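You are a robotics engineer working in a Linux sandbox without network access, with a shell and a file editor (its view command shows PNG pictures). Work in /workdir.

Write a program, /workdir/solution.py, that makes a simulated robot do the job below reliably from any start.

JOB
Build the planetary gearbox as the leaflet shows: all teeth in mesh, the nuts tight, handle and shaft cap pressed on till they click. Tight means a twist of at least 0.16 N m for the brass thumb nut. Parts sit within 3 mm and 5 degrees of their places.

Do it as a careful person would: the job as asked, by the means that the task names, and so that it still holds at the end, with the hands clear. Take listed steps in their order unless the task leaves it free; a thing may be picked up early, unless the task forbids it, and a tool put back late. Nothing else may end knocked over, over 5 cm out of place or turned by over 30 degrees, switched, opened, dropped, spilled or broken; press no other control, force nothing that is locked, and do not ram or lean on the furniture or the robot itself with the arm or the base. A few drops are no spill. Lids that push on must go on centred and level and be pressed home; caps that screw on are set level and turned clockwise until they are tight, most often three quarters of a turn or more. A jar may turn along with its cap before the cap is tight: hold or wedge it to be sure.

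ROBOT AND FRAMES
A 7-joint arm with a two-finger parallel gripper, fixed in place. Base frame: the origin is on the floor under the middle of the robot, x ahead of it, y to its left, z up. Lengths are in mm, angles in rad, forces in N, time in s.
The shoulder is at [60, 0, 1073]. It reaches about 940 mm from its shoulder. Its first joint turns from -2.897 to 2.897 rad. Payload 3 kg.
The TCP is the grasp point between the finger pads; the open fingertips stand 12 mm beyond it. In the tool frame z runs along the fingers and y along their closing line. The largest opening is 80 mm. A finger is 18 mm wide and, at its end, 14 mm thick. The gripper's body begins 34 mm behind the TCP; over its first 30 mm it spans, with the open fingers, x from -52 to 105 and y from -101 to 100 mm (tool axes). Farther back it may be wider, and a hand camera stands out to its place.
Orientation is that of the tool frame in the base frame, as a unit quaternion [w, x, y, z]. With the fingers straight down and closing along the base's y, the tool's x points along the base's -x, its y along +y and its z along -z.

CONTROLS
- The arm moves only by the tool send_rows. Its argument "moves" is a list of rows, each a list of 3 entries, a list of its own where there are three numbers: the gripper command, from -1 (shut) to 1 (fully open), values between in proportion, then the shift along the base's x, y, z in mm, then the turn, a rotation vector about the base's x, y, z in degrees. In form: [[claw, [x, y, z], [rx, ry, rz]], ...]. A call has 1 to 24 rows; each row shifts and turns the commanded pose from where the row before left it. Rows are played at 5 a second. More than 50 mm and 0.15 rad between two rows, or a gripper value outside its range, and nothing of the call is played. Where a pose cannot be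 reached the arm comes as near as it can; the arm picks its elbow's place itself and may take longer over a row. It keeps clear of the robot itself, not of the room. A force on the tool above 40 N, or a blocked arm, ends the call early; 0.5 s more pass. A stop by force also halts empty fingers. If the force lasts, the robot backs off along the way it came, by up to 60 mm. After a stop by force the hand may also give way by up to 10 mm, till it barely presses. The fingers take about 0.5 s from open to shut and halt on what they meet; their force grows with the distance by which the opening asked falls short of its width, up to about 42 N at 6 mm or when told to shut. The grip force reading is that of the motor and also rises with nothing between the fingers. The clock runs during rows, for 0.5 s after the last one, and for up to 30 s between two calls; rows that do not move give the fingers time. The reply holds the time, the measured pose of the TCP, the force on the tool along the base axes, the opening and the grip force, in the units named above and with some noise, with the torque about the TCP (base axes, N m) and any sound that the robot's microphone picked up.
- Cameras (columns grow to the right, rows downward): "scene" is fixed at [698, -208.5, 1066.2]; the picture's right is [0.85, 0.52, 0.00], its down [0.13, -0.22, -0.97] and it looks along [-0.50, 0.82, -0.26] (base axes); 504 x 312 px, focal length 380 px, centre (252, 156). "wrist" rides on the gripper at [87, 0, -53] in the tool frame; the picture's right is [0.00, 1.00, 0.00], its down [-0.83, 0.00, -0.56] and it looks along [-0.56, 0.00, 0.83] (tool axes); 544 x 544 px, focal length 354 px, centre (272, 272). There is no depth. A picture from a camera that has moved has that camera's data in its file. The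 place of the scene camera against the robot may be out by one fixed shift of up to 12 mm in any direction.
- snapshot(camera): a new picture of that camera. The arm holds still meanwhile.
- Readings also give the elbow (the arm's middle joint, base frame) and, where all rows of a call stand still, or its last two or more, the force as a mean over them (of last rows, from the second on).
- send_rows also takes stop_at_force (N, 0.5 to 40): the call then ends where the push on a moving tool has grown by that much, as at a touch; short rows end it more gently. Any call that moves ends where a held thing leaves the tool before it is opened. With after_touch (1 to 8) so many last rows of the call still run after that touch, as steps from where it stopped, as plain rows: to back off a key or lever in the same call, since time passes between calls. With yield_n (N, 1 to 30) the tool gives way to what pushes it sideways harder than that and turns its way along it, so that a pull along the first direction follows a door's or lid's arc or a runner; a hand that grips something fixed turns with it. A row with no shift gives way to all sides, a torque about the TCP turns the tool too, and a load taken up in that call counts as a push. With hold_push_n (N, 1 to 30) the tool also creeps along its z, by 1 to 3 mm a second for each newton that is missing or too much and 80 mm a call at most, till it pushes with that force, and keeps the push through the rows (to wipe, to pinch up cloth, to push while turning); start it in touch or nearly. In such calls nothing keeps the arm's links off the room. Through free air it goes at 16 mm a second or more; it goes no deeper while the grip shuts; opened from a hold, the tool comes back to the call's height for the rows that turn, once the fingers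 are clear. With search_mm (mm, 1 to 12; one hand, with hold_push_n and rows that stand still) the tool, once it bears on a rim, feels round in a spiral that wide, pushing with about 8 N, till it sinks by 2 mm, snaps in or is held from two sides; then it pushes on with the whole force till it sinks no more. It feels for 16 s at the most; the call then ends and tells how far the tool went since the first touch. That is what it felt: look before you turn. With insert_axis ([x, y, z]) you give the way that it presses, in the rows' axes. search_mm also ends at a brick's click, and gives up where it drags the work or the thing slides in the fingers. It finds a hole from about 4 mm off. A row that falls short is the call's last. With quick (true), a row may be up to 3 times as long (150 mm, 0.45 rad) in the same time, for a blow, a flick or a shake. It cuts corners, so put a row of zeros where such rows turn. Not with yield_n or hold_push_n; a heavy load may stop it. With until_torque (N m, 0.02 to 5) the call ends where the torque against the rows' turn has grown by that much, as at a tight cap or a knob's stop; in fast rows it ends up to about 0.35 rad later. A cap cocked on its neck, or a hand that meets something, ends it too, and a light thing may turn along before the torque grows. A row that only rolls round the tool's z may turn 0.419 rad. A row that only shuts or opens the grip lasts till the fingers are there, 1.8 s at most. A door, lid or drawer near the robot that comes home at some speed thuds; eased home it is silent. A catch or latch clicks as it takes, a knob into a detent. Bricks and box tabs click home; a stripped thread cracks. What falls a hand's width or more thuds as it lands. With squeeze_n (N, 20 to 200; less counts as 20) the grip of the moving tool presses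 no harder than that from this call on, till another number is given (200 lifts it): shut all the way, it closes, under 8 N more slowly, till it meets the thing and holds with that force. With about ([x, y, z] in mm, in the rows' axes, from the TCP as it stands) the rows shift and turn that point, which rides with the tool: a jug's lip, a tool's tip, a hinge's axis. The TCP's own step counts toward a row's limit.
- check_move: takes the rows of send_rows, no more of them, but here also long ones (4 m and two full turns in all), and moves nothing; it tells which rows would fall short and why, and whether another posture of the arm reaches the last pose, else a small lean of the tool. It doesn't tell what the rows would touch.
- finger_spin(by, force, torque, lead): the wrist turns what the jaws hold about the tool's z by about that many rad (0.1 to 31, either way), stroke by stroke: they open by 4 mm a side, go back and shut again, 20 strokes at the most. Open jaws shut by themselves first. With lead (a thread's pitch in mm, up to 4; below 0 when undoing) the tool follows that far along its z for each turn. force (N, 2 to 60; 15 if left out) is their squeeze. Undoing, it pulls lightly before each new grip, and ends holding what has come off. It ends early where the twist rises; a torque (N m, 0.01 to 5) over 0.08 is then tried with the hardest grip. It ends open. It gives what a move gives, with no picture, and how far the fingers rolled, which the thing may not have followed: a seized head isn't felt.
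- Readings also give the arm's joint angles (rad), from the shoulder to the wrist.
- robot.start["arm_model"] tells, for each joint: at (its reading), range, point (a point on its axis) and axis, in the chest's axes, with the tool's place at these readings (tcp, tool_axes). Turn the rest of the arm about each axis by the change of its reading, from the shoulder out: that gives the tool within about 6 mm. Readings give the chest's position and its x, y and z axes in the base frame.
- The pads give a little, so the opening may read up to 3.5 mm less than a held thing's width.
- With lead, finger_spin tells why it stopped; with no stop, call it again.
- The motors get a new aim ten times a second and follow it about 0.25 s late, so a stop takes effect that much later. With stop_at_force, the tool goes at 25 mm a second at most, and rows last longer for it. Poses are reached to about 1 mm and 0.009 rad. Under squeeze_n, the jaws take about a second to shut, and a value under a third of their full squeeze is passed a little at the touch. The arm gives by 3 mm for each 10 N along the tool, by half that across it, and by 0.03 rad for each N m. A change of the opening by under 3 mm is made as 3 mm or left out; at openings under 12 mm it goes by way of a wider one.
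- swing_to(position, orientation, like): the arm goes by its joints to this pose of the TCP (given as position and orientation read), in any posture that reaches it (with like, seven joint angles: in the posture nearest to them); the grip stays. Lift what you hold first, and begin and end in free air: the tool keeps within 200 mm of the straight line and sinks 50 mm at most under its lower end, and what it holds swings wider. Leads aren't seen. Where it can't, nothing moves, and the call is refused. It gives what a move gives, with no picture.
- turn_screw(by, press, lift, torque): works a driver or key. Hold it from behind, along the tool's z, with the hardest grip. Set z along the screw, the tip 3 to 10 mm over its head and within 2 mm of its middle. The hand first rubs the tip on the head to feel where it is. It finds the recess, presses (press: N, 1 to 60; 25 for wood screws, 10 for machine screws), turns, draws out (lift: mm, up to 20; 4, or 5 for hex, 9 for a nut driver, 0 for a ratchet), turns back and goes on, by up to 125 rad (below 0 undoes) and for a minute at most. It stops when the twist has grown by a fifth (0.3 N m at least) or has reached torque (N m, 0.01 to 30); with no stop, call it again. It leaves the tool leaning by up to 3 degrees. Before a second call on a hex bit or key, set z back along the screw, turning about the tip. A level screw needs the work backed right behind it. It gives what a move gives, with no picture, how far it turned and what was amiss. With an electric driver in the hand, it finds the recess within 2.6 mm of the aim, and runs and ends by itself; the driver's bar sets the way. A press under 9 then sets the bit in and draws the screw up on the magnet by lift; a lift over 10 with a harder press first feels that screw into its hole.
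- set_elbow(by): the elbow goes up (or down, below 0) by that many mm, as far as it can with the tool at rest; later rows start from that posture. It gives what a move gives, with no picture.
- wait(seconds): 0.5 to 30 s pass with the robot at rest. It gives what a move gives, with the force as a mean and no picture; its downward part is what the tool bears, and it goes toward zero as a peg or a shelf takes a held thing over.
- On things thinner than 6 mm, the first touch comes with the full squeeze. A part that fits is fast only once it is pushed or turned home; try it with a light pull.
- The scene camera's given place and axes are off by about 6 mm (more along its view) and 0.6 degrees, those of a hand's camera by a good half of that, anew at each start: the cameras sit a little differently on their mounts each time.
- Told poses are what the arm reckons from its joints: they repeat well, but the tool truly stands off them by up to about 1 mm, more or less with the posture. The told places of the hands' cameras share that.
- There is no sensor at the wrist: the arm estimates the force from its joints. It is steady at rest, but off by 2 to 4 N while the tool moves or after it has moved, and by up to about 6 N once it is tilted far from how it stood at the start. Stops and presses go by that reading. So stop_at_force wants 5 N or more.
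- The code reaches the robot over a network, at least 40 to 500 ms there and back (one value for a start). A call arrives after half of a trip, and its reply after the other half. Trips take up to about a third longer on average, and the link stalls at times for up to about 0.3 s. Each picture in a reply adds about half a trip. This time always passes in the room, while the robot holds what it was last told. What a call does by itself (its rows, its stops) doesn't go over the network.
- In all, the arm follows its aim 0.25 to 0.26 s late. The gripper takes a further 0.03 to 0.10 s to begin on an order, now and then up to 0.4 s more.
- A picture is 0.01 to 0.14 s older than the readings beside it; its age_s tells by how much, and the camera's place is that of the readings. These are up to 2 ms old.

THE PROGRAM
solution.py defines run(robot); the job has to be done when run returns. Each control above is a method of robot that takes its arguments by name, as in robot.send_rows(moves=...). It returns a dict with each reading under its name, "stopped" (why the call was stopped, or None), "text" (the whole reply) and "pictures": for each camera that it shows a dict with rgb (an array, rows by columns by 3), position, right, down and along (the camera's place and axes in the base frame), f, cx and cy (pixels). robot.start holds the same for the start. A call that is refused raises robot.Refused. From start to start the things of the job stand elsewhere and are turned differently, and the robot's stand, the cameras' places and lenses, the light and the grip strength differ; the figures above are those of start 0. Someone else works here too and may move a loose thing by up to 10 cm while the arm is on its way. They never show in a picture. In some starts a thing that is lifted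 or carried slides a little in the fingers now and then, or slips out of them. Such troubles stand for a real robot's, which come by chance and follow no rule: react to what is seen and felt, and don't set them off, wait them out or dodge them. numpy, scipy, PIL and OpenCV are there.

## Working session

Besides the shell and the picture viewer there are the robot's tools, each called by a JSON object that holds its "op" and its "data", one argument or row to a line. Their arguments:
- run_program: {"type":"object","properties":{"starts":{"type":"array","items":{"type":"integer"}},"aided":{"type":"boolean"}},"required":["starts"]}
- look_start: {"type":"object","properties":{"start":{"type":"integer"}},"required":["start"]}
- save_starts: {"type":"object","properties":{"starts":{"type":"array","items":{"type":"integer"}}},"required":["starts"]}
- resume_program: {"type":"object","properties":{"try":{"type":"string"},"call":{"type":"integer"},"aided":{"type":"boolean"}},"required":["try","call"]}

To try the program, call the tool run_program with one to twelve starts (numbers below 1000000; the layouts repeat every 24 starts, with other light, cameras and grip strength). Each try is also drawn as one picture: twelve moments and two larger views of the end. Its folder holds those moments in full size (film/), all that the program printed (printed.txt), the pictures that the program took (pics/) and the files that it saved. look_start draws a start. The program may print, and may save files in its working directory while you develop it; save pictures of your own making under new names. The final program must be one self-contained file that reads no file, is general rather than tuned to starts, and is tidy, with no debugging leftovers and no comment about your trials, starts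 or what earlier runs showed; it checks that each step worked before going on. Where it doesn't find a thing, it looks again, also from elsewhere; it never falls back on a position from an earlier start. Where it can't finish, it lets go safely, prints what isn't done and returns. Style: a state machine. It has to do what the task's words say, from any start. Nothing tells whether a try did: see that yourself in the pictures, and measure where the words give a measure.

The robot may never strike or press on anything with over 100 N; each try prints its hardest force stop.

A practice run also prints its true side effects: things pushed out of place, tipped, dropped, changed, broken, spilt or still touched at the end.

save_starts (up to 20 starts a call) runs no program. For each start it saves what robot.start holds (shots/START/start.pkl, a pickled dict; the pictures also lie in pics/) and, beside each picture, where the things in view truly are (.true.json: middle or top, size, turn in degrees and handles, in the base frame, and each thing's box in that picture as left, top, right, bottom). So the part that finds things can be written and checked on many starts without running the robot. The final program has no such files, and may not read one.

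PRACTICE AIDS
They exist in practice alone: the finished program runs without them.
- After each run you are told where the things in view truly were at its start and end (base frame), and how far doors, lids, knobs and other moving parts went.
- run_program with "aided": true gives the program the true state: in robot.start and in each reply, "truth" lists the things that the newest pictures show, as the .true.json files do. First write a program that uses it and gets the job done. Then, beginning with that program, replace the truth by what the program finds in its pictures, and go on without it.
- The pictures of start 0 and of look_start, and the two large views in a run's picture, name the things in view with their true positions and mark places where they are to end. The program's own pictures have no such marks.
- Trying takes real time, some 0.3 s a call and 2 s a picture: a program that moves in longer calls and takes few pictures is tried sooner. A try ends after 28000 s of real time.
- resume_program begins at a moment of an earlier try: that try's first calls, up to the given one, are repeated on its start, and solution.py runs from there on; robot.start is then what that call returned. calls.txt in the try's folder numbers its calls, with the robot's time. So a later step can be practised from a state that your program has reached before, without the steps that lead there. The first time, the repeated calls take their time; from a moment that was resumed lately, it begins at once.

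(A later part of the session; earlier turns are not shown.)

```bash
cd /workdir; grep "^S \|^set_elbow\|^swing" runs/028_start0/log.txt | sed -E 's/ +/ /g; s/F\[.*q7 \S+//' | cut -c1-200
```

```text
S start t0.0 [ 1.06 -0.4 0.53 2.43 0.23 1.08 1.45] [ -5. -31. 1391.] [ 433. 93.6 1073.2 -93.6 0. -0. ] None
set_elbow {'by': 200} t1.3 p[32.5, 432.1, 1073.1]  out of reach, approached as far as the arm can: row 1
S elbow 200 t1.3 [ 1.35 -0.36 0.27 2.43 0.11 1.06 1.55] [ 31. -31. 1397.] [ 433. 93.6 1073.1 -93.6 0. -0. ] None
S go 600 50 900 0 0 True t5.4 [ 0.93 0.38 -0.06 2.03 0.04 0.74 -0.03] [ 179. 152. 1336.] [599.5 50.1 900. 0.1 0. 0.1] None
set_elbow {'by': 200} t6.4 p[445.5, 459.3, 899.6]  out of reach, approached as far as the arm can: row 1
S elbow 200 t6.4 [ 0.93 0.38 -0.06 2.03 0.04 0.74 -0.02] [ 179. 152. 1336.] [599.6 50. 899.6 0.1 0. -0. ] None
set_elbow {'by': -60} t8.6 p[445.5, 459.4, 899.4]  
S elbow -60 t8.6 [ 1.88 0.75 -1.11 1.97 0.84 0.97 -0.52] [ 57. 254. 1279.] [599.7 50. 899.4 0.1 0.1 -0. ] None
set_elbow {'by': -60} t9.9 p[445.3, 459.5, 899.3]  
S elbow -60 t9.9 [ 2. 1.03 -1.33 1.94 1.12 1.18 -0.66] [ 15. 289. 1218.] [599.7 50. 899.3 0. 0. -0. ] None
set_elbow {'by': 200} t12.0 p[445.9, 459.3, 899.5]  out of reach, approached as far as the arm can: row 1
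S elbow 200 t12.0 [ 1.34 0.43 -0.49 2.02 0.28 0.76 -0.19] [ 142. 183. 1331.] [599.9 50. 899.5 0.1 -0.1 0. ] None
set_elbow {'by': 30} t13.5 p[445.8, 459.5, 899.6]  out of reach, approached as far as the arm can: row 1
S elbow 30 t13.5 [ 0.97 0.38 -0.1 2.03 0.05 0.74 -0.04] [ 176. 155. 1336.] [600. 50. 899.6 0.1 0. -0. ] None
S go 760 70 860 60 0 True t16.6 [ 1.08 0.94 0.22 1.19 -0.2 1.04 -0.96] [ 187. 275. 1195.] [759.7 70. 860.4 60. 0.1 0.2] None
set_elbow {'by': -40} t18.3 p[319.7, 714.2, 860.2]  
S elbow -40 t18.3 [ 0.73 1.12 0.83 1.16 -0.8 1.18 -0.72] [ 249. 251. 1161.] [760. 70. 860.2 59.9 0. -0. ] None
set_elbow {'by': 100} t20.1 p[319.8, 714.2, 860.5]  out of reach, approached as far as the arm can: row 1
S elbow 100 t20.1 [ 1.11 0.93 0.16 1.2 -0.15 1.03 -0.98] [ 181. 277. 1197.] [760. 70. 860.5 59.9 0.1 0.1] None
S go 450 40 900 150 0 True t24.0 [ 0.38 0.01 0.32 2.57 -0. 0.56 -2.62] [ 127. 55. 1388.] [449.5 40. 900.4 150. 0.1 -0.1] None
set_elbow {'by': -30} t26.8 p[404.2, 289.6, 900.1]  
S elbow -30 t26.8 [-0.84 0.39 1.48 2.53 -0.64 0.68 -2.16] [ 205. -39. 1363.] [449.8 40.1 900.1 149.8 -0.1 0.1] None
set_elbow {'by': 100} t28.6 p[403.9, 289.6, 900.1]  out of reach, approached as far as the arm can: row 1
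S elbow 100 t28.6 [-0.56 0.05 1.25 2.56 -0.08 0.57 -2.55] [ 136. 45. 1387.] [449.6 40.1 900.1 149.8 -0. 0.2] None
S go 480 80 960 0 -15 True t32.9 [ 0.3 0.2 1.12 2.22 -0.2 1.11 0.16] [ 131. 100. 1376.] [479.3 79.9 959.7 -0.4 -0.6 15.2] None
set_elbow {'by': 100} t33.9 p[143.8, 472.1, 959.7]  out of reach, approached as far as the arm can: row 1
S elbow 100 t33.9 [ 0.3 0.2 1.12 2.22 -0.2 1.11 0.15] [ 131. 100. 1376.] [479.5 79.9 959.7 -0.1 -0.4 15.2] None
S go 420 80 960 0 -15 True t35.0 [ 0.24 -0.19 1.15 2.43 0.19 1.06 -0.16] [ 17. 67. 1390.] [419.6 80. 959.6 0.3 0.1 14.8] None
S go 380 80 960 0 -15 True t36.1 [ 0.37 -0.37 1.03 2.55 0.34 1.09 -0.28] [ -34. 40. 1383.] [380.4 80.1 960.3 0. 0.3 14.8] None
S go 480 80 960 0 0 True t37.6 [ 0.21 -0.1 1.19 2.42 0.13 0.76 -0.09] [ 45. 75. 1390.] [480.6 80.1 959.9 0.1 0.1 0.2] None
S go 480 100 960 0 -15 True t39.5 [ 0.52 0.28 1.26 2.22 -0.27 1.12 0.21] [ 117. 123. 1370.] [480.3 100. 959.2 0.1 0.1 14.9] None
set_elbow {'by': 100} t40.7 p[-23.2, 473.1, 959.4]  out of reach, approached as far as the arm can: row 1
S elbow 100 t40.7 [ 0.65 0.19 1.11 2.22 -0.18 1.1 0.14] [ 92. 117. 1376.] [480.4 100. 959.4 0.1 0.3 14.8] None
S go 420 100 960 0 -15 True t41.8 [ 0.6 -0.18 1.14 2.43 0.18 1.06 -0.14] [ -2. 48. 1390.] [420.4 100. 960.2 0.1 -0.2 15. ] None
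S go 380 100 960 0 -15 True t42.9 [ 0.72 -0.36 1.03 2.54 0.32 1.09 -0.26] [ -41. 6. 1384.] [380.9 100. 960.4 0.1 -0.3 15. ] None
S go 480 100 960 0 0 True t44.4 [ 0.56 -0.1 1.19 2.42 0.13 0.76 -0.1 ] [ 19. 65. 1391.] [480.4 100. 960.8 -0.1 0. 0.3] None
S go 480 110 960 0 -15 True t45.9 [ 0.74 0.24 1.22 2.22 -0.23 1.12 0.18] [ 83. 125. 1374.] [479.6 110.1 960.3 0.2 -0.2 14.9] None
set_elbow {'by': 100} t47.2 p[-104.4, 450.8, 960.2]  out of reach, approached as far as the arm can: row 1
S elbow 100 t47.2 [ 0.92 0.16 1.02 2.22 -0.14 1.1 0.11] [ 61. 117. 1378.] [479.8 110. 960.2 0.2 0.1 14.9] None
S go 420 110 960 0 -15 True t48.3 [ 0.88 -0.15 1.04 2.43 0.13 1.06 -0.1 ] [ 2. 41. 1392.] [420.2 110. 960.3 -0.2 -0.3 15.1] None
S go 380 110 960 0 -15 True t50.0 [ 1.34 -0.23 0.58 2.56 0.13 1.05 -0.1 ] [ 15. 6. 1396.] [379.5 109.9 960. -0.1 -0.3 15.2] None
S go 480 110 960 0 0 True t51.6 [ 1.3 -0.04 0.62 2.42 0.03 0.76 -0.02] [ 28. 64. 1392.] [480.3 110. 960.6 -0.1 -0.1 0.6] None
S go 480 120 960 0 -15 True t53.1 [ 1.4 0.12 0.71 2.22 -0.09 1.1 0.07] [ 24. 107. 1379.] [479.9 120. 959.9 -0.2 -0.2 15.4] None
set_elbow {'by': 100} t54.1 p[-179.6, 416.0, 960.0]  out of reach, approached as far as the arm can: row 1
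S elbow 100 t54.1 [ 1.39 0.12 0.71 2.22 -0.08 1.1 0.07] [ 25. 107. 1379.] [480.1 119.9 960. -0.3 -0. 15.2] None
S go 420 120 960 0 -15 True t56.3 [ 0.33 0.36 1.79 2.42 -0.37 1.11 0.3 ] [ 122. 106. 1375.] [420. 120.1 960.1 0.2 -0.4 15. ] None
S go 380 120 960 0 -15 True t57.4 [ 0.14 0.48 1.97 2.54 -0.46 1.14 0.38] [ 167. 92. 1368.] [380.1 120.1 960.2 -0. -0.4 15. ] None
S go 480 120 960 0 0 True t59.0 [ 0.42 0.3 1.68 2.41 -0.43 0.82 0.31] [ 105. 110. 1377.] [480.5 120. 960.5 0.1 -0.3 0.1] None
S go 480 130 960 0 -15 True t60.5 [ 0.98 0.35 1.34 2.21 -0.36 1.15 0.28] [ 63. 150. 1363.] [479.9 130.1 959.6 0. -0.4 15. ] None
set_elbow {'by': 100} t61.6 p[-249.0, 367.3, 959.6]  out of reach, approached as far as the arm can: row 1
S elbow 100 t61.6 [ 1.05 0.27 1.26 2.22 -0.28 1.12 0.21] [ 46. 134. 1371.] [480. 130.1 959.6 0.1 -0.3 15.1] None
S go 420 130 960 0 -15 True t63.3 [ 0.58 0.56 1.73 2.4 -0.55 1.19 0.44] [ 145. 154. 1348.] [420.1 130. 960.8 0.2 0. 14.6] None
S go 380 130 960 0 -15 True t65.2 [ 0.59 1.12 1.79 2.48 -0.94 1.52 0.77] [ 244. 221. 1227.] [380.2 130. 960.5 0.2 0. 14.6] None
S go 480 130 960 0 0 True t66.7 [ 0.74 1.09 1.69 2.33 -1.14 1.33 0.77] [ 210. 246. 1226.] [480.6 129.9 960.6 0.2 0.1 0. ] None
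S go 480 0 960 0 -15 True t75.2 [-1.37 1.22 1.66 2.13 -1.03 1.65 0.75] [ 200. -271. 1190.] [479.9 0. 960.1 0.4 0.4 14.9] None
set_elbow {'by': 100} t76.6 p[539.6, 0.5, 960.6]  
S elbow 100 t76.6 [-1.39 0.8 1.54 2.17 -0.75 1.36 0.56] [ 182. -211. 1290.] [479.6 0.1 960.6 0.4 0.2 15.1] None
S go 420 0 960 0 -15 True t77.7 [-1.62 0.79 1.71 2.38 -0.75 1.32 0.6 ] [ 131. -221. 1303.] [419.7 -0. 960.2 -0.1 -0.2 14.6] None
S go 380 0 960 0 -15 True t78.8 [-1.76 0.83 1.82 2.5 -0.76 1.32 0.62] [ 97. -230. 1301.] [380.3 0.1 960.5 -0.2 -0.1 14.6] None
S go 480 0 960 0 0 True t80.4 [-1.58 0.78 1.65 2.36 -0.92 1.09 0.65] [ 141. -220. 1301.] [479.9 0. 960.1 -0.3 -0.1 0. ] None
S go 480 -30 960 0 -15 True t82.7 [-1.92 0.8 1.54 2.17 -0.75 1.36 0.57] [ 60. -243. 1291.] [479.8 -30. 960. -0.3 0.2 14.8] None
set_elbow {'by': 100} t84.5 p[476.2, -239.5, 959.8]  
S elbow 100 t84.5 [-1.62 0.19 1.12 2.22 -0.18 1.1 0.14] [ 129. -99. 1376.] [480.2 -29.9 959.8 -0.2 0.1 14.8] None
S go 420 -30 960 0 -15 True t85.7 [-1.66 -0.18 1.13 2.43 0.17 1.06 -0.14] [ 137. 15. 1390.] [419.9 -30.1 959.7 0.3 -0.3 15. ] None
S go 380 -30 960 0 -15 True t86.8 [-1.54 -0.36 1.01 2.55 0.32 1.08 -0.26] [ 128. 72. 1384.] [380.1 -30.1 960.1 0.3 -0.3 15. ] None
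S go 480 -30 960 0 0 True t88.5 [-1.71 -0.1 1.18 2.43 0.14 0.76 -0.1 ] [ 136. -9. 1391.] [480.1 -30. 960.5 -0.1 0. -0. ] None
S go 480 -60 960 0 -15 True t90.8 [-1.97 0.15 0.94 2.22 -0.12 1.1 0.1 ] [ 84. -113. 1378.] [480. -60. 959.9 -0. 0.1 15.2] None
set_elbow {'by': 100} t91.9 p[299.9, -415.9, 959.9]  out of reach, approached as far as the arm can: row 1
S elbow 100 t91.9 [-1.97 0.15 0.94 2.22 -0.13 1.1 0.1 ] [ 84. -113. 1378.] [480.1 -60. 959.9 -0. -0. 15.2] None
S go 420 -60 960 0 -15 True t93.1 [-1.98 -0.13 0.92 2.43 0.12 1.05 -0.09] [ 117. -33. 1393.] [420.7 -60. 960.2 0. 0.1 14.7] None
S go 380 -60 960 0 -15 True t94.2 [-1.94 -0.31 0.89 2.55 0.26 1.06 -0.21] [ 137. 20. 1390.] [380.3 -60. 960.8 0. 0.2 14.6] None
S go 480 -60 960 0 0 True t95.8 [-1.99 -0.06 0.95 2.43 0.07 0.76 -0.05] [ 110. -53. 1391.] [480.7 -60. 960.4 -0.1 -0.1 0.1] None
S go 420 50 960 0 -15 True t103.0 [-0.53 -0.44 1.38 2.42 0.45 1.13 -0.36] [ -3. 131. 1365.] [419.6 50. 959.8 0.1 -0.2 14.5] None
set_elbow {'by': -80} t104.3 p[330.2, 321.2, 959.8]  out of reach, approached as far as the arm can: row 1
S elbow -80 t104.3 [-0.63 -0.73 1.44 2.39 0.7 1.28 -0.56] [ -54. 185. 1317.] [419.7 49.9 959.8 0. 0. 14.4] None
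set_elbow {'by': -80} t105.3 p[330.1, 321.2, 959.8]  out of reach, approached as far as the arm can: row 1
S elbow -80 t105.3 [-0.63 -0.72 1.43 2.39 0.7 1.28 -0.56] [ -54. 185. 1317.] [419.7 49.9 959.8 0. -0.1 14.6] None
S go 420 70 960 0 -15 True t107.3 [-0.22 -0.48 1.41 2.4 0.48 1.16 -0.39] [ -53. 108. 1360.] [420.5 70.1 960.1 0.1 -0.1 15.1] None
S go 420 90 960 0 -15 True t109.1 [ 0.16 -0.41 1.39 2.41 0.42 1.13 -0.33] [ -64. 62. 1369.] [419.8 90.2 959.7 -0.3 -0.2 15.2] None
set_elbow {'by': 200} t111.1 p[59.7, 420.7, 960.1]  out of reach, approached as far as the arm can: row 1
S elbow 200 t111.1 [ 0.95 -0.09 0.62 2.42 0.06 1.06 -0.04] [ 43. 59. 1394.] [420.7 90. 960.1 -0.4 -0.1 15.3] None
S go 420 90 960 0 -15 True t112.0 [ 0.95 -0.09 0.62 2.43 0.06 1.06 -0.05] [ 42. 58. 1394.] [419.6 90. 960.4 0.2 -0.2 15.1] None
set_elbow {'by': -80} t113.9 p[60.1, 419.5, 960.1]  out of reach, approached as far as the arm can: row 1
S elbow -80 t113.9 [ 0.17 -0.42 1.38 2.41 0.43 1.13 -0.35] [ -67. 61. 1368.] [419.5 90. 960.1 0.3 0. 14.9] None
set_elbow {'by': -80} t115.0 p[60.2, 419.6, 960.3]  out of reach, approached as far as the arm can: row 1
S elbow -80 t115.0 [ 0.17 -0.42 1.38 2.41 0.43 1.13 -0.35] [ -66. 61. 1368.] [419.6 90. 960.3 0.4 0. 14.9] None
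swing_to {'position': [445.6725658119236, 459.6266658713868, 960.0], 'orientation': [0.0, -0.42261826174069944, 0.9063077870366499, 0.0], 'like': [0.87, 0.4, 0, 2, 0, 0.8, 0]} t118.2 p[445.9, 458.8, 9
S swing t118.2 [ 0.78 0.28 0.1 2. -0.03 0.87 0.02] [ 173. 122. 1354.] [599.5 49.9 959.7 0.2 0.2 0.2] None
```

```bash
cd /workdir; wc -l dev/m*.py
```

```text
   101 dev/m1_geometry.py
   124 dev/m2_shape.py
   162 dev/m3_parts.py
   288 dev/m4_vision.py
   144 dev/m4b_search.py
    92 dev/m4c_clutter.py
   144 dev/m5_arm.py
   280 dev/m6_plan.py
  1058 dev/m7_job.py
     6 dev/mont.py
  2399 total
```

```bash
cd /workdir; cat dev/m5_arm.py
```

```text
# ----------------------------------------------------------------------------------------------
# The arm.
# ----------------------------------------------------------------------------------------------

FINGERS_DOWN = np.diag([-1.0, 1.0, -1.0, 1.0])
FINGERTIP = 12.0


def hand(position, yaw, lean=0.0):
    """A pose of the tool whose camera looks toward yaw, with the fingers leant that way."""
    return shift(position) @ turn("z", yaw) @ turn("y", -lean) @ FINGERS_DOWN


class Arm:
    """Moves the tool between poses and keeps the newest readings."""

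    def __init__(self, robot):
        self.robot, self.camera = robot, Camera()
        self.shoulder = np.add(robot.start["chest position"], robot.start["arm_model"]["point"][0])
        self._read(robot.start)
        self.aim, self.opening, self.sounds = self.pose, 80.0, ""

    def _read(self, reply):
        self.reply, self.pose = reply, shift(reply["position"])
        self.pose[:3, :3] = Rotation.from_quat(np.roll(reply["orientation"], -1)).as_matrix()
        self.gap = reply["finger_gap"]

    def call(self, control, **arguments):
        """Uses a control that leaves the tool where it sees fit."""
        self._read(getattr(self.robot, control)(**arguments))
        note(control, {k: v for k, v in arguments.items() if k != "moves"}, brief(self.reply))  # dev
        self.sounds += " ".join(line for line in self.reply["text"].splitlines() if line.startswith("heard"))
        self.aim = self.pose
        return self.reply

    def look(self):
        return keep(View(self.robot.snapshot(camera="wrist")["pictures"]["wrist"], self.camera, self.gap))

    def play(self, poses, **options):
        """Sends the tool through the poses. Tells whether it came to the last one unhindered."""
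        for first in range(0, len(poses), 24):
            chunk = poses[first:first + 24]
            steps = [difference(pose, before) for before, pose in zip([self.aim] + chunk, chunk)]
            self.call("send_rows", moves=[[self.opening / 40 - 1, s[:3].tolist(), s[3:].tolist()] for s in steps], **options)
            error = difference(chunk[-1], self.pose)
            note("   miss", error.round(2))  # dev
            if self.reply["stopped"] or np.linalg.norm(error[:3]) > 8 or np.linalg.norm(error[3:]) > 3:
                return False
            self.aim = chunk[-1]
        return True

    def line(self, goal, stride=30.0, **options):
        """Goes straight to a near pose."""
        step = difference(goal, self.aim)
        count = int(max(np.linalg.norm(step[:3]) / stride, np.linalg.norm(step[3:]) / 6)) + 1
        return self.play([moved(self.aim, step * (k + 1) / count) for k in range(count)], **options)

    def trim(self, goal, stride=30.0, **options):
        """Like line, but makes up for the distance by which the tool now stands off its aim."""
        return self.line(moved(self.aim, difference(goal, self.pose)), stride, **options)

    def rise(self, height, stride=25.0, **options):
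        return self.line(shift(0, 0, height) @ self.aim, stride, **options)

    def grip(self, opening):
        self.opening = float(np.clip(opening, 0, 80))
        return self.play([self.aim])

    def push(self, force, seconds, direction):
        """Pushes with a steady force, giving way sideways. A push of a few newtons eases off after a hard one."""
        still = [[self.opening / 40 - 1, [0, 0, 0], [0, 0, 0]]] * round(5 * seconds)
        self.call("send_rows", moves=still, hold_push_n=force, yield_n=2, insert_axis=list(map(float, direction)))

    def feel(self, force, direction):
        """Feels round in a spiral for the hole or the pin, pushes on and eases off."""
        still = [[self.opening / 40 - 1, [0, 0, 0], [0, 0, 0]]] * 2
        self.call("send_rows", moves=still, hold_push_n=force, search_mm=3, insert_axis=list(map(float, direction)))
        self.push(4, 1.2, direction)

    def roll(self, pose, start, end, opening):
        """Sets the fingers, then rolls the tool at the wrist's full speed between two angles that count from a pose."""
        self.opening = opening
        return self.play([self.aim] + [pose @ turn("z", a) for a in np.linspace(start, end, int(abs(end - start) / 23.5) + 2)])

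    def twist(self):
        """The torque on the resting tool against a clockwise turn, in N m."""
        aim, first = self.aim, self.reply["ft_torque"][2]
        second, self.aim = self.call("wait", seconds=0.5)["ft_torque"][2], aim
        return (first + 2 * second) / 3

    def bearing(self, point):
        return bearing_of(point - self.shoulder)

    def range(self, point):
        return apart(point, self.shoulder)

    def around(self, distance, bearing, height):
        return np.r_[self.shoulder[:2], 0] + polar(distance, bearing, height)

    def posture(self, pose):
        """A pose as range, bearing, height, the wrist's roll and the tool's lean."""
        position = pose[:3, 3]
        local = turn("z", -self.bearing(position)) @ pose
        lean = swing(-UP, local[:3, 2])
        roll = yaw_of(nudge(np.r_[0, 0, 0, -lean]) @ local @ FINGERS_DOWN)
        return np.r_[self.range(position), self.bearing(position), position[2], 45 + wrap(roll - 45), lean[:2]]

    def pose_of(self, posture):
        return (shift(self.around(*posture[:3])) @ turn("z", posture[1]) @ nudge(np.r_[0, 0, 0, posture[4:], 0])
                @ hand(np.zeros(3), posture[3]))

    def slack(self, pose):
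        """How many mm the arm has to spare at a pose, and how many degrees of the wrist's roll."""
        wrist = apply(pose, [0, 0, -207]) - self.shoulder
        along = wrist @ pose[:3, 2]
        across = np.linalg.norm(wrist - along * pose[:3, 2])
        return 719 - np.hypot(along, across - 88), 164 - abs(self.posture(pose)[3] - 45)

    def within_reach(self, pose, spare=6):
        """The pose, drawn in toward the shoulder as far as the arm needs it."""
        inward = shift(polar(-2, self.bearing(pose[:3, 3])))
        while self.slack(pose)[0] < spare and self.range(pose[:3, 3]) > 400:
            pose = inward @ pose
        return pose

    def route(self, start, goal):
        """Poses that lead round the shoulder from one pose to another, close enough to be rows."""
        a, b = self.posture(start), self.posture(goal)
        change = np.abs(b - a)
        length = np.hypot(np.hypot(change[0], change[2]), np.radians(change[1]) * max(a[0], b[0]))
        angle = np.hypot(abs(b[1] + b[3] - a[1] - a[3]), np.linalg.norm(change[4:])) + 0.5 * change[1]
        count = int(max(length / 32, angle / 7.5)) + 1
        return [self.pose_of(a + (b - a) * k / count) for k in range(count + 1)]

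    def follow(self, corners):
        """Goes through the poses, with more put in where they lie too far apart."""
        poses = []
        for a, b in zip([self.aim] + corners, corners):
            step = difference(b, a)
            count = int(np.ceil(max(np.linalg.norm(step[:3]) / 36, np.linalg.norm(step[3:]) / 8) - 0.001))
            poses += [moved(a, step * (k + 1) / count) for k in range(count)]
        return self.play(poses)
```

```bash
cd /workdir; sed -n 1,430p dev/m7_job.py
```

```text
# ----------------------------------------------------------------------------------------------
# The job, as a state machine: each state is a method that returns the next one.
# ----------------------------------------------------------------------------------------------

SURE, LIKELY = 0.5, 0.36
NUT_TURNS, PITCH = 6.1, 1.0
NUT_TWIST = 0.22  # the 0.16 N m asked for, and a margin for the reading's scatter
PRESSED = {BEARING: 12, CAP: 0, HANDLE: 0}  # the push fits, and the opening of the fingers that press them home
SNUG = (*PRESSED, NUT)  # the parts that have to meet their seat within a millimetre
SEEKING = {PLANET: (4, 8, 12), SUN: (4, 8, 12), CRANK: (5, 10, 16, 22, 28), RING: (0.7,), BRIDGE: (0.7,)}  # turns to feel by


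class Dropped(Exception):
    """The part has left the fingers."""


class Slipped(Exception):
    """The fingers have lost their place on the part, but still hold it by something."""


class Stuck(Exception):
    """The job cannot go on."""


class Part:
    """A loose part, and the grasps that have failed on it."""

    def __init__(self, kind, pose):
        self.kind, self.pose = kind, pose
        self.failed, self.ends_known = [], kind.shape not in (CAP, HANDLE)

    @property
    def middle(self):
        return apply(self.pose, self.kind.shape.middle)


class Job:
    def __init__(self, robot):
        self.robot, self.arm = robot, Arm(robot)
        self.box = self.room = None
        self.loose, self.missed = [], []  # the parts that lie about, and where one was looked for in vain
        self.part = self.grasp = self.width = None  # the part in work, the tool's pose on it and its width there
        self.clearance = 13  # how much wider than the part the fingers open
        self.gripped, self.sag = None, 0  # the opening as it was gripped, and how much lower than known it may hang
        self.held = self.taken = None  # the part's pose in the tool frame, as last seen and as it was gripped
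        self.last_held = self.last_seen = None
        self.views, self.turned = [], 0  # the pictures of the seat, and the turn that the carrier is to be given
        self.seated_tool, self.drop = None, 0.0  # the tool's pose with the part seated, and how far the hand stays above it
        self.started = self.fastened = self.hexagon_seen = False
        self.setbacks = self.misses = self.blocked = 0
        self.popped, self.redone, self.doubts = False, [], []

    def run(self):
        state = self.find_foot
        state = getattr(self, "first", state)  # dev
        while state:
            checkpoint(self, state)  # dev
            note("=====", state.__name__, self.box and self.box.done < len(self.box.steps) and self.box.step.kind.name, self.arm.reply["clock"], "call", CALLS[0])  # dev
            try:
                state = state()
            except Dropped:
                note("DROPPED")  # dev
                self.held, self.last_seen = None, self.arm.pose[:3, 3]
                state = self.search
            except Slipped:
                note("SLIPPED")  # dev
                self.gripped, self.sag = self.arm.gap, 20 + self.part.kind.shape.radius
                state = self.set_down
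            except (Stuck, self.robot.Refused) as reason:
                print("Stopped:", reason)
                state = self.withdraw if state != self.withdraw else self.report

    # --- States: finding things ---------------------------------------------------------------

    def find_foot(self):
        """Finds the foot, from the scene picture or by looking round, and calibrates the hand camera on it."""
        arm = self.arm
        sight_fingers(arm.camera, [View(self.robot.start["pictures"]["wrist"], arm.camera, arm.gap)])
        scene = View(self.robot.start["pictures"]["scene"], Camera(), None)
        places = [foot[:3, 3] for foot in self.feet_in(scene, arm.shoulder, 900, 30)[:2]]
        for place in places + [arm.around(640, bearing, TABLE) for bearing in (45, 0, 90, -45, 135, -90)]:
            self.go(self.over(place, 220, 0, -10, 70))
            view = arm.look()
            for foot in self.feet_in(view, place, 330, 9)[:2]:
                foot, _ = best_of(FOOT, [foot @ turn("z", a) for a in range(-60, 60, 3)], grid(4, 1), [view])
                foot, share = fit(FOOT, foot, [view], [4, 4, 2, 0.5, 0.5, 3])
                if share > SURE:
                    self.box = Gearbox(level(foot))
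                    return self.survey
        raise Stuck("the foot was not found")

    def survey(self):
        """Looks at the foot from four sides and over the table on both sides of it."""
        arm, centre = self.arm, self.box.foot[:3, 3]
        close = []
        for roll, opening in ((150, 60), (70, 25), (-70, 45), (0, 80)):
            arm.opening = opening
            self.go(self.over(centre, 160, roll, 0, 10))
            close.append(arm.look())
        sight_fingers(arm.camera, close)
        self.box.foot = calibrate(arm.camera, close, self.box.foot)
        rim = apply(self.box.foot, [polar(r, a) for r in (98, 104) for a in range(0, 360, 6)])
        arm.camera.white = np.median(np.vstack([v.read(v.project(rim[v.shows(rim)])) for v in close]), 0)
        views = self.sweep(((-110, -15, (-130, -260, -380)), (20, -5, (-320, -170, 0, 170, 320, 440)), (-110, -15, (370, 250, 130))))
        self.box = Gearbox(calibrate(arm.camera, close + [v for v in views if v.shows(centre)], self.box.foot))
        note("FOOT", self.box.foot[:3, 3], yaw_of(self.box.foot), "mount", difference(arm.camera.mount, NOMINAL_MOUNT), arm.camera.white)  # dev
        self.room = Surroundings(close + views, self.box.foot)
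        for kind in KINDS.values():
            for part in self.detect(kind, views, centre, 560, [self.room.table + BOARD + min(0.6 * kind.shape.top, 16)]):
                self.room.add_spot(part.middle, kind.shape.radius)
        return self.choose

    def search(self):
        """Looks for a part that was dropped or moved: first where it was last seen, then all over the table."""
        self.setback("it cannot be found")
        self.started = self.fastened = False
        arm, kind, centre = self.arm, self.box.step.kind, self.last_seen
        if self.part in self.loose:
            self.loose.remove(self.part)
            self.missed.append(self.part.middle)
        arm.opening = 80
        views = []
        for radius, stands in ((150, ((150, -50, 0, 30), (190, 40, -15, 40), (150, 0, -15, 110))),
                               (240, ((200, -80, 0, 0), (200, 80, 0, 0), (220, 0, -20, 160)))):
            if centre is not None:
                views += self.look_from([self.over(centre, *stand) for stand in stands])
            if views:
                self.locate_gearbox(views)
                if self.detect(kind, views, centre, radius, self.room.table + np.arange(8, 90, 12), True):
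                    return self.choose
        for rows in (((-110, -15, (-380, -260, -130, 130, 250, 370)), (20, -5, (440, 320, 170, 0, -170, -320))),
                     ((-190, -15, (-480, -330, -180, 0, 180, 330, 480)), (-40, -5, (580, 500, -450, -540)))):
            views += self.sweep(rows)
            self.locate_gearbox(views)
            if self.detect(kind, views, self.box.foot[:3, 3], 660, self.room.table + np.array([8, 20, 40]), True):
                return self.choose
        if self.missed:
            self.missed = []
            return self.search
        raise Stuck(f"no {kind.name} was found")

    # --- States: taking a part ----------------------------------------------------------------

    def choose(self):
        """Picks the loose part for the next step, and a grasp that suits its seat too."""
        box, shape = self.box, self.box.step.kind.shape
        if box.done == len(box.steps):
            return self.inspect
        parts = [part for part in self.loose if part.kind is box.step.kind]
        for part in parts:
            if not self.started and (self.is_started(part.pose) or self.is_seated(part.pose)):
                self.loose.remove(part)
                if shape not in SNUG:
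                    return self.finish(part.pose)
                self.part, self.started = part, True
        if shape is HANDLE and abs(box.crank_offset()) > 8 and self.setbacks < 6:
            self.turned = -round(box.crank_offset())
            return self.steer
        if self.started:
            return self.regrip if shape is NUT else self.press
        if not parts:
            self.part = self.last_seen = None
            return self.search
        fallen = [part for part in parts if apart(part.pose, box.foot) < 88]
        if shape in (BEARING, RING) and not fallen:
            self.turned = self.carrier_turn()
            if self.turned or np.linalg.norm(box.tip) > 2:
                return self.steer
        if shape is CRANK and not self.hexagon_seen:
            return self.sight_hexagon
        plans = [(plan, part) for part in fallen or parts for plan in [self.plan(part)] if plan]
        if not plans:
            self.part = (fallen or parts)[0]
            return self.make_way
        (_, self.grasp, self.width, self.clearance), self.part = min(plans, key=lambda item: item[0][0])
        return self.approach if self.part.ends_known else self.tell_ends

    def make_way(self):
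        """No grasp is left on the part: turns the carrier off it, tries the failed grasps anew or looks again."""
        part = self.part
        self.turned = self.freeing_turn(part) if part.kind.shape is BEARING and apart(part.pose, self.box.foot) < 88 else 0
        if self.turned:
            return self.steer
        if part.failed:
            part.failed = []
            return self.choose
        self.blocked += 1
        if self.blocked > 2:
            raise Stuck(f"the hand cannot get at the {part.kind.name}")
        self.last_seen = part.middle
        return self.search

    def sight_hexagon(self):
        """Measures the turn of the sun's hexagon, which the crank will hide."""
        box, self.arm.opening = self.box, 80
        views = self.look_from([self.over(box.foot[:3, 3], 135, roll, 0, 0) for roll in (60, -30)])
        self.locate_gearbox(views)
        box.measure_hexagon(views)
        self.hexagon_seen = True
        return self.choose

    def tell_ends(self):
        """Looks at both ends of the cap or the handle to find out where the hole is."""
        arm, part, views = self.arm, self.part, []
        arm.opening, axis = 80, part.pose[:3, 2]
        for normal in (axis, -axis):
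            stands = [self.aimed(part.middle, 135, yaw, lean) for yaw in range(0, 360, 15) for lean in (0, -15)]
            stands = [(unit(apply(tool, NOMINAL_MOUNT[:3, 3]) - part.middle) @ normal - abs(arm.posture(tool)[3]) / 2000, tool)
                      for tool in stands if self.reaches(tool) and overlap(tool, hand_boxes(80), self.obstacles(), 8) < -5]
            facing, tool = max(stands, key=lambda stand: stand[0], default=(0, None))
            if facing > 0.35:
                self.go(tool)
                views.append(arm.look())
                if not self.resight(views[-1]):
                    return self.search
                if abs(part.pose[:3, 2] @ axis) < 0.9:
                    self.setback("it keeps moving")
                    return self.choose
        part.pose, part.ends_known = oriented(part.kind, part.pose, views, []), True
        return self.choose

    def approach(self):
        """Looks at the part from above, comes down round it and looks again. A round part is first seen from the side."""
        arm, part = self.arm, self.part
        kind, before, hover = part.kind, part.pose, shift(0, 0, 48) @ self.grasp
        arm.opening = min(80, self.width + 34)
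        self.go(hover if kind.period else self.rolled(hover))
        views = [arm.look()]
        if not self.resight(views[0]):
            return self.search
        change = difference(part.pose, before)
        if np.linalg.norm(change[:3]) > 7 or np.linalg.norm(swing(part.pose[:3, 2], before[:3, 2])) > 9:
            self.setback("it keeps moving")
            return self.choose
        arm.opening = min(80, self.width + self.clearance)
        if not kind.period:
            self.go(hover)
        arm.trim(shift(0, 0, 32) @ self.grasp_now(before))
        if arm.trim(shift(0, 0, 5) @ self.grasp_now(before), 4, stop_at_force=8):
            views.append(arm.look())
            tilt = 0.4 if tilt_of(part.pose) < 2 else 3
            spin = 3 if kind.period or tilt > 1 else 0.01
            part.pose, share = fit(kind.shape, part.pose, views, [3, 3, 3, tilt, tilt, spin], self.neighbours(part), 7)
            note("DOWN", difference(part.pose, before), share, part.pose[:3, 3]); mark(views[1], "down", [(kind.shape, part.pose)])  # dev
            if share < LIKELY - 0.06:
                self.last_seen = part.middle
                arm.rise(40)
                return self.search
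            grasp = self.grasp_now(before)
            if arm.trim(grasp, 2.5, stop_at_force=8) or arm.pose[2, 3] - grasp[2, 3] < 1.5:
                self.grasp = grasp
                return self.take
        self.setback("the fingers meet something on their way to it")
        part.failed.append(self.grasp)
        arm.rise(40)
        return self.choose

    def take(self):
        """Shuts the fingers on the part, which centres it between them, and lifts it."""
        arm, part = self.arm, self.part
        held = shift(0, -(inverse(arm.pose) @ self.grasp)[1, 3], 0) @ inverse(arm.pose) @ part.pose
        arm.grip(0)
        if not -5 < arm.gap - self.width < 3:
            part.failed.append(self.grasp)
            self.last_seen = part.middle
            arm.grip(self.width + self.clearance)
            arm.rise(40)
            return self.search
        self.held = self.taken = held
        self.missed = []
        self.loose.remove(part)
        self.gripped, self.sag, self.misses = arm.gap, 0, 0
        arm.rise(14, 4)
        self.check_grip()
        return self.carry

    # --- States: putting it in its place ------------------------------------------------------

    def carry(self):
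        """Takes the part to above its seat, clear of the gearbox wherever that may stand. A snug seat is first seen from the side."""
        step, place = self.box.step, self.placing(self.held, self.width)
        if not place:
            return self.set_down
        self.seated_tool, self.views = self.box.seat(step, place[1]) @ inverse(self.held), []
        above = shift(0, 0, 94 - step.height) @ self.seated_tool
        self.go(self.rolled(above) if step.kind.shape in SNUG else above)
        return self.align

    def align(self):
        """Measures the seat and the held part in one picture, and brings the part just over the seat."""
        arm, box, step = self.arm, self.box, self.box.step
        view, snug = arm.look(), step.kind.shape in SNUG
        view.load = [(step.kind.shape, view.tool @ self.held)]
        self.views = self.views[:1] + [view]
        if not box.measure(self.views) and len(self.views) == 1:
            self.setback("the gearbox cannot be made out")
            self.refind_gearbox()
            return self.carry
        if not self.resight_held(view):
            raise Slipped
        box.recount(self.views, 0)
        mark(view, "align", box.bodies() + [(step.kind.shape, view.tool @ self.held)])  # dev
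        place = self.placing(self.held, self.width, self.seated_tool)
        if not place:
            return self.set_down
        _, twist, self.drop = place
        self.seated_tool = box.seat(step, twist) @ inverse(self.held)
        offset = difference(arm.pose, self.seated_tool)
        note("OFFSET", offset, "drop", self.drop)  # dev
        far = np.linalg.norm(offset[:2]) > 8 or np.linalg.norm(offset[3:]) > 10
        if far:
            if not snug or len(self.views) > 1:
                self.setback("its seat keeps moving")
            self.go(shift(0, 0, 94 - step.height) @ self.seated_tool)
        if self.left() > step.depth + 22:
            arm.trim(shift(0, 0, self.left() - 3) @ self.seated_tool)
            clear = arm.trim(shift(0, 0, step.depth + 7) @ self.seated_tool, 5, stop_at_force=10)
            self.check_grip()
            return self.align if clear else self.back_off
        if far:
            return self.align
        for height in (5.5, 4, 2.5, 1.2):
            arm.trim(shift(0, 0, step.depth + height) @ self.seated_tool)
            self.check_grip()
            if apart(arm.pose, self.seated_tool) < (0.3 if snug else 0.5):
                break
        note("AIMED", difference(arm.pose, self.seated_tool))  # dev
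        return self.start if step.kind.shape in PRESSED else self.lower

    def lower(self):
        """Lets the part down onto its shaft, pin or posts as far as the hand can follow it, feeling for the hole and the mesh."""
        arm, step = self.arm, self.box.step
        shape, entered = step.kind.shape, max(step.depth - 6, self.drop)
        shifts = [shift(polar(radius, angle)) for radius, pitch in ((0.9, 60), (1.8, 40)) for angle in range(0, 360, pitch)]
        if not self.probe([] if shape in (PLANET, CRANK, NUT) else shifts[:15 if self.misses else 6], entered, step.depth - 2.5, 1.5, 8):
            if shape is NUT:
                arm.feel(8, -UP)
                self.check_grip()
                self.seated_tool = shift(*difference(arm.pose, self.seated_tool)[:2], 0) @ self.seated_tool
                self.descend(entered, 1.5, 8)
            if self.left() > step.depth - 2.5 and shape is not CRANK:
                return self.back_off
        if shape is NUT:
            self.misses = 0
            return self.spin
        centre = shift((self.seated_tool @ self.held)[:3, 3])
        sizes = SEEKING.get(shape, ())[:None if self.misses else 3]
        twists = [centre @ turn("z", sign * size) @ inverse(centre) for size in sizes for sign in (1, -1)]
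        force = 9 if shape in (PLANET, SUN, CRANK) else 12
        if self.probe([np.eye(4), *twists, *shifts[:6]], self.drop or -1, self.drop + 2.2, 3, force):
            return self.release
        return self.back_off

    def back_off(self):
        """Lifts a part that did not go down, to look at it again."""
        self.setback("it does not go onto its seat")
        self.misses, self.hexagon_seen, self.views = self.misses + 1, False, []
        self.arm.rise(max(self.box.step.depth + 8 - self.left(), 5), 5)
        self.check_grip()
        if self.misses > (1 if self.box.step is self.box.crank else 2):
            return self.set_down
        return self.carry if self.box.step.kind.shape in SNUG else self.align

    def spin(self):
        """Runs the nut down its stud, in strokes as long as the wrist and the room allow."""
        arm, wanted = self.arm, 360 * (NUT_TURNS if self.held is not None else np.clip(self.left() / PITCH + 0.5, 1, NUT_TURNS))
        first, angle, turned, self.held = arm.aim, 0.0, 0.0, None
        back, forth = (self.free_roll(first, self.width + 10, limit) for limit in (-330, 330))
        if forth - back < 70:
            raise Stuck("there is no room to turn the nut")
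        while turned < wanted:
            if arm.opening or forth < 60:
                arm.roll(first, angle, back, self.width + 10)
                angle = back
            stroke = min(forth - angle, max(wanted - turned, 30))
            turned += stroke
            first = shift(0, 0, -min(PITCH * stroke / 360, max(self.left(), 0))) @ first
            arm.roll(first, angle, angle + stroke, 0)
            angle, arm.opening = angle + stroke, self.width + 10
        arm.roll(first, angle, np.clip(angle, back, forth - 60), self.width + 10)
        return self.tighten

    def regrip(self):
        """Brings the open fingers round a nut that sits on its stud."""
        arm, box, step = self.arm, self.box, self.box.step
        point, yaw, self.width = step.kind.grips[0]
        self.last_held = inverse(hand(point, yaw) @ shift(0, 0, -FINGERTIP))
        place = self.placing(self.last_held, self.width + 6)
        if not place:
            raise Stuck("the hand cannot get at the nut")
        arm.opening = self.width + 12
        self.go(shift(0, 0, 35) @ box.seat(step, place[1]) @ inverse(self.last_held))
        pose, share = self.sight_on_seat([arm.look()])
        if share < LIKELY or not self.is_started(pose):
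            self.last_seen = pose[:3, 3]
            return self.search
        self.seated_tool = box.seat(step, place[1]) @ inverse(self.last_held)
        for height in (25, max(self.misfit(pose)[1], 0)):
            arm.trim(shift(0, 0, height) @ self.seated_tool, 4, stop_at_force=8)
        return self.spin

    def tighten(self):
        """Turns the nut on in small steps until the twist has risen and the pads ride over its corners: then it turns no more."""
        arm = self.arm
        twists, risen = [arm.twist()], False
        arm.grip(0)
        gaps = [arm.gap]
        while len(twists) < 20 and not self.fastened:
            arm.play([arm.aim @ turn("z", 2.5)])
            twists.append(arm.twist())
            gaps.append(arm.gap)
            risen |= twists[-1] - min(twists) > NUT_TWIST
            self.fastened = risen and (np.ptp(gaps) > 0.15 or self.misses > 1)
        arm.play([arm.aim @ turn("z", angle) for angle in (2.5, 5)])
        arm.grip(self.width + 10)
        note("TWIST", self.fastened, np.array(twists), np.array(gaps))  # dev
        self.misses += 1
        return self.retreat if self.fastened or self.misses > 5 else self.spin

    def start(self):
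        """Pushes a bearing, the cap or the handle on until it stays there, following the carrier if that tips."""
        arm, box, step = self.arm, self.box, self.box.step
        self.descend(step.depth - 1.8, 1.5, 8)
        self.rock(box.pressed_tip())
        axis, touch = box.seat(step)[:3, 2], arm.pose
        if self.misses:
            arm.feel(12, -axis)
            self.listen()
```

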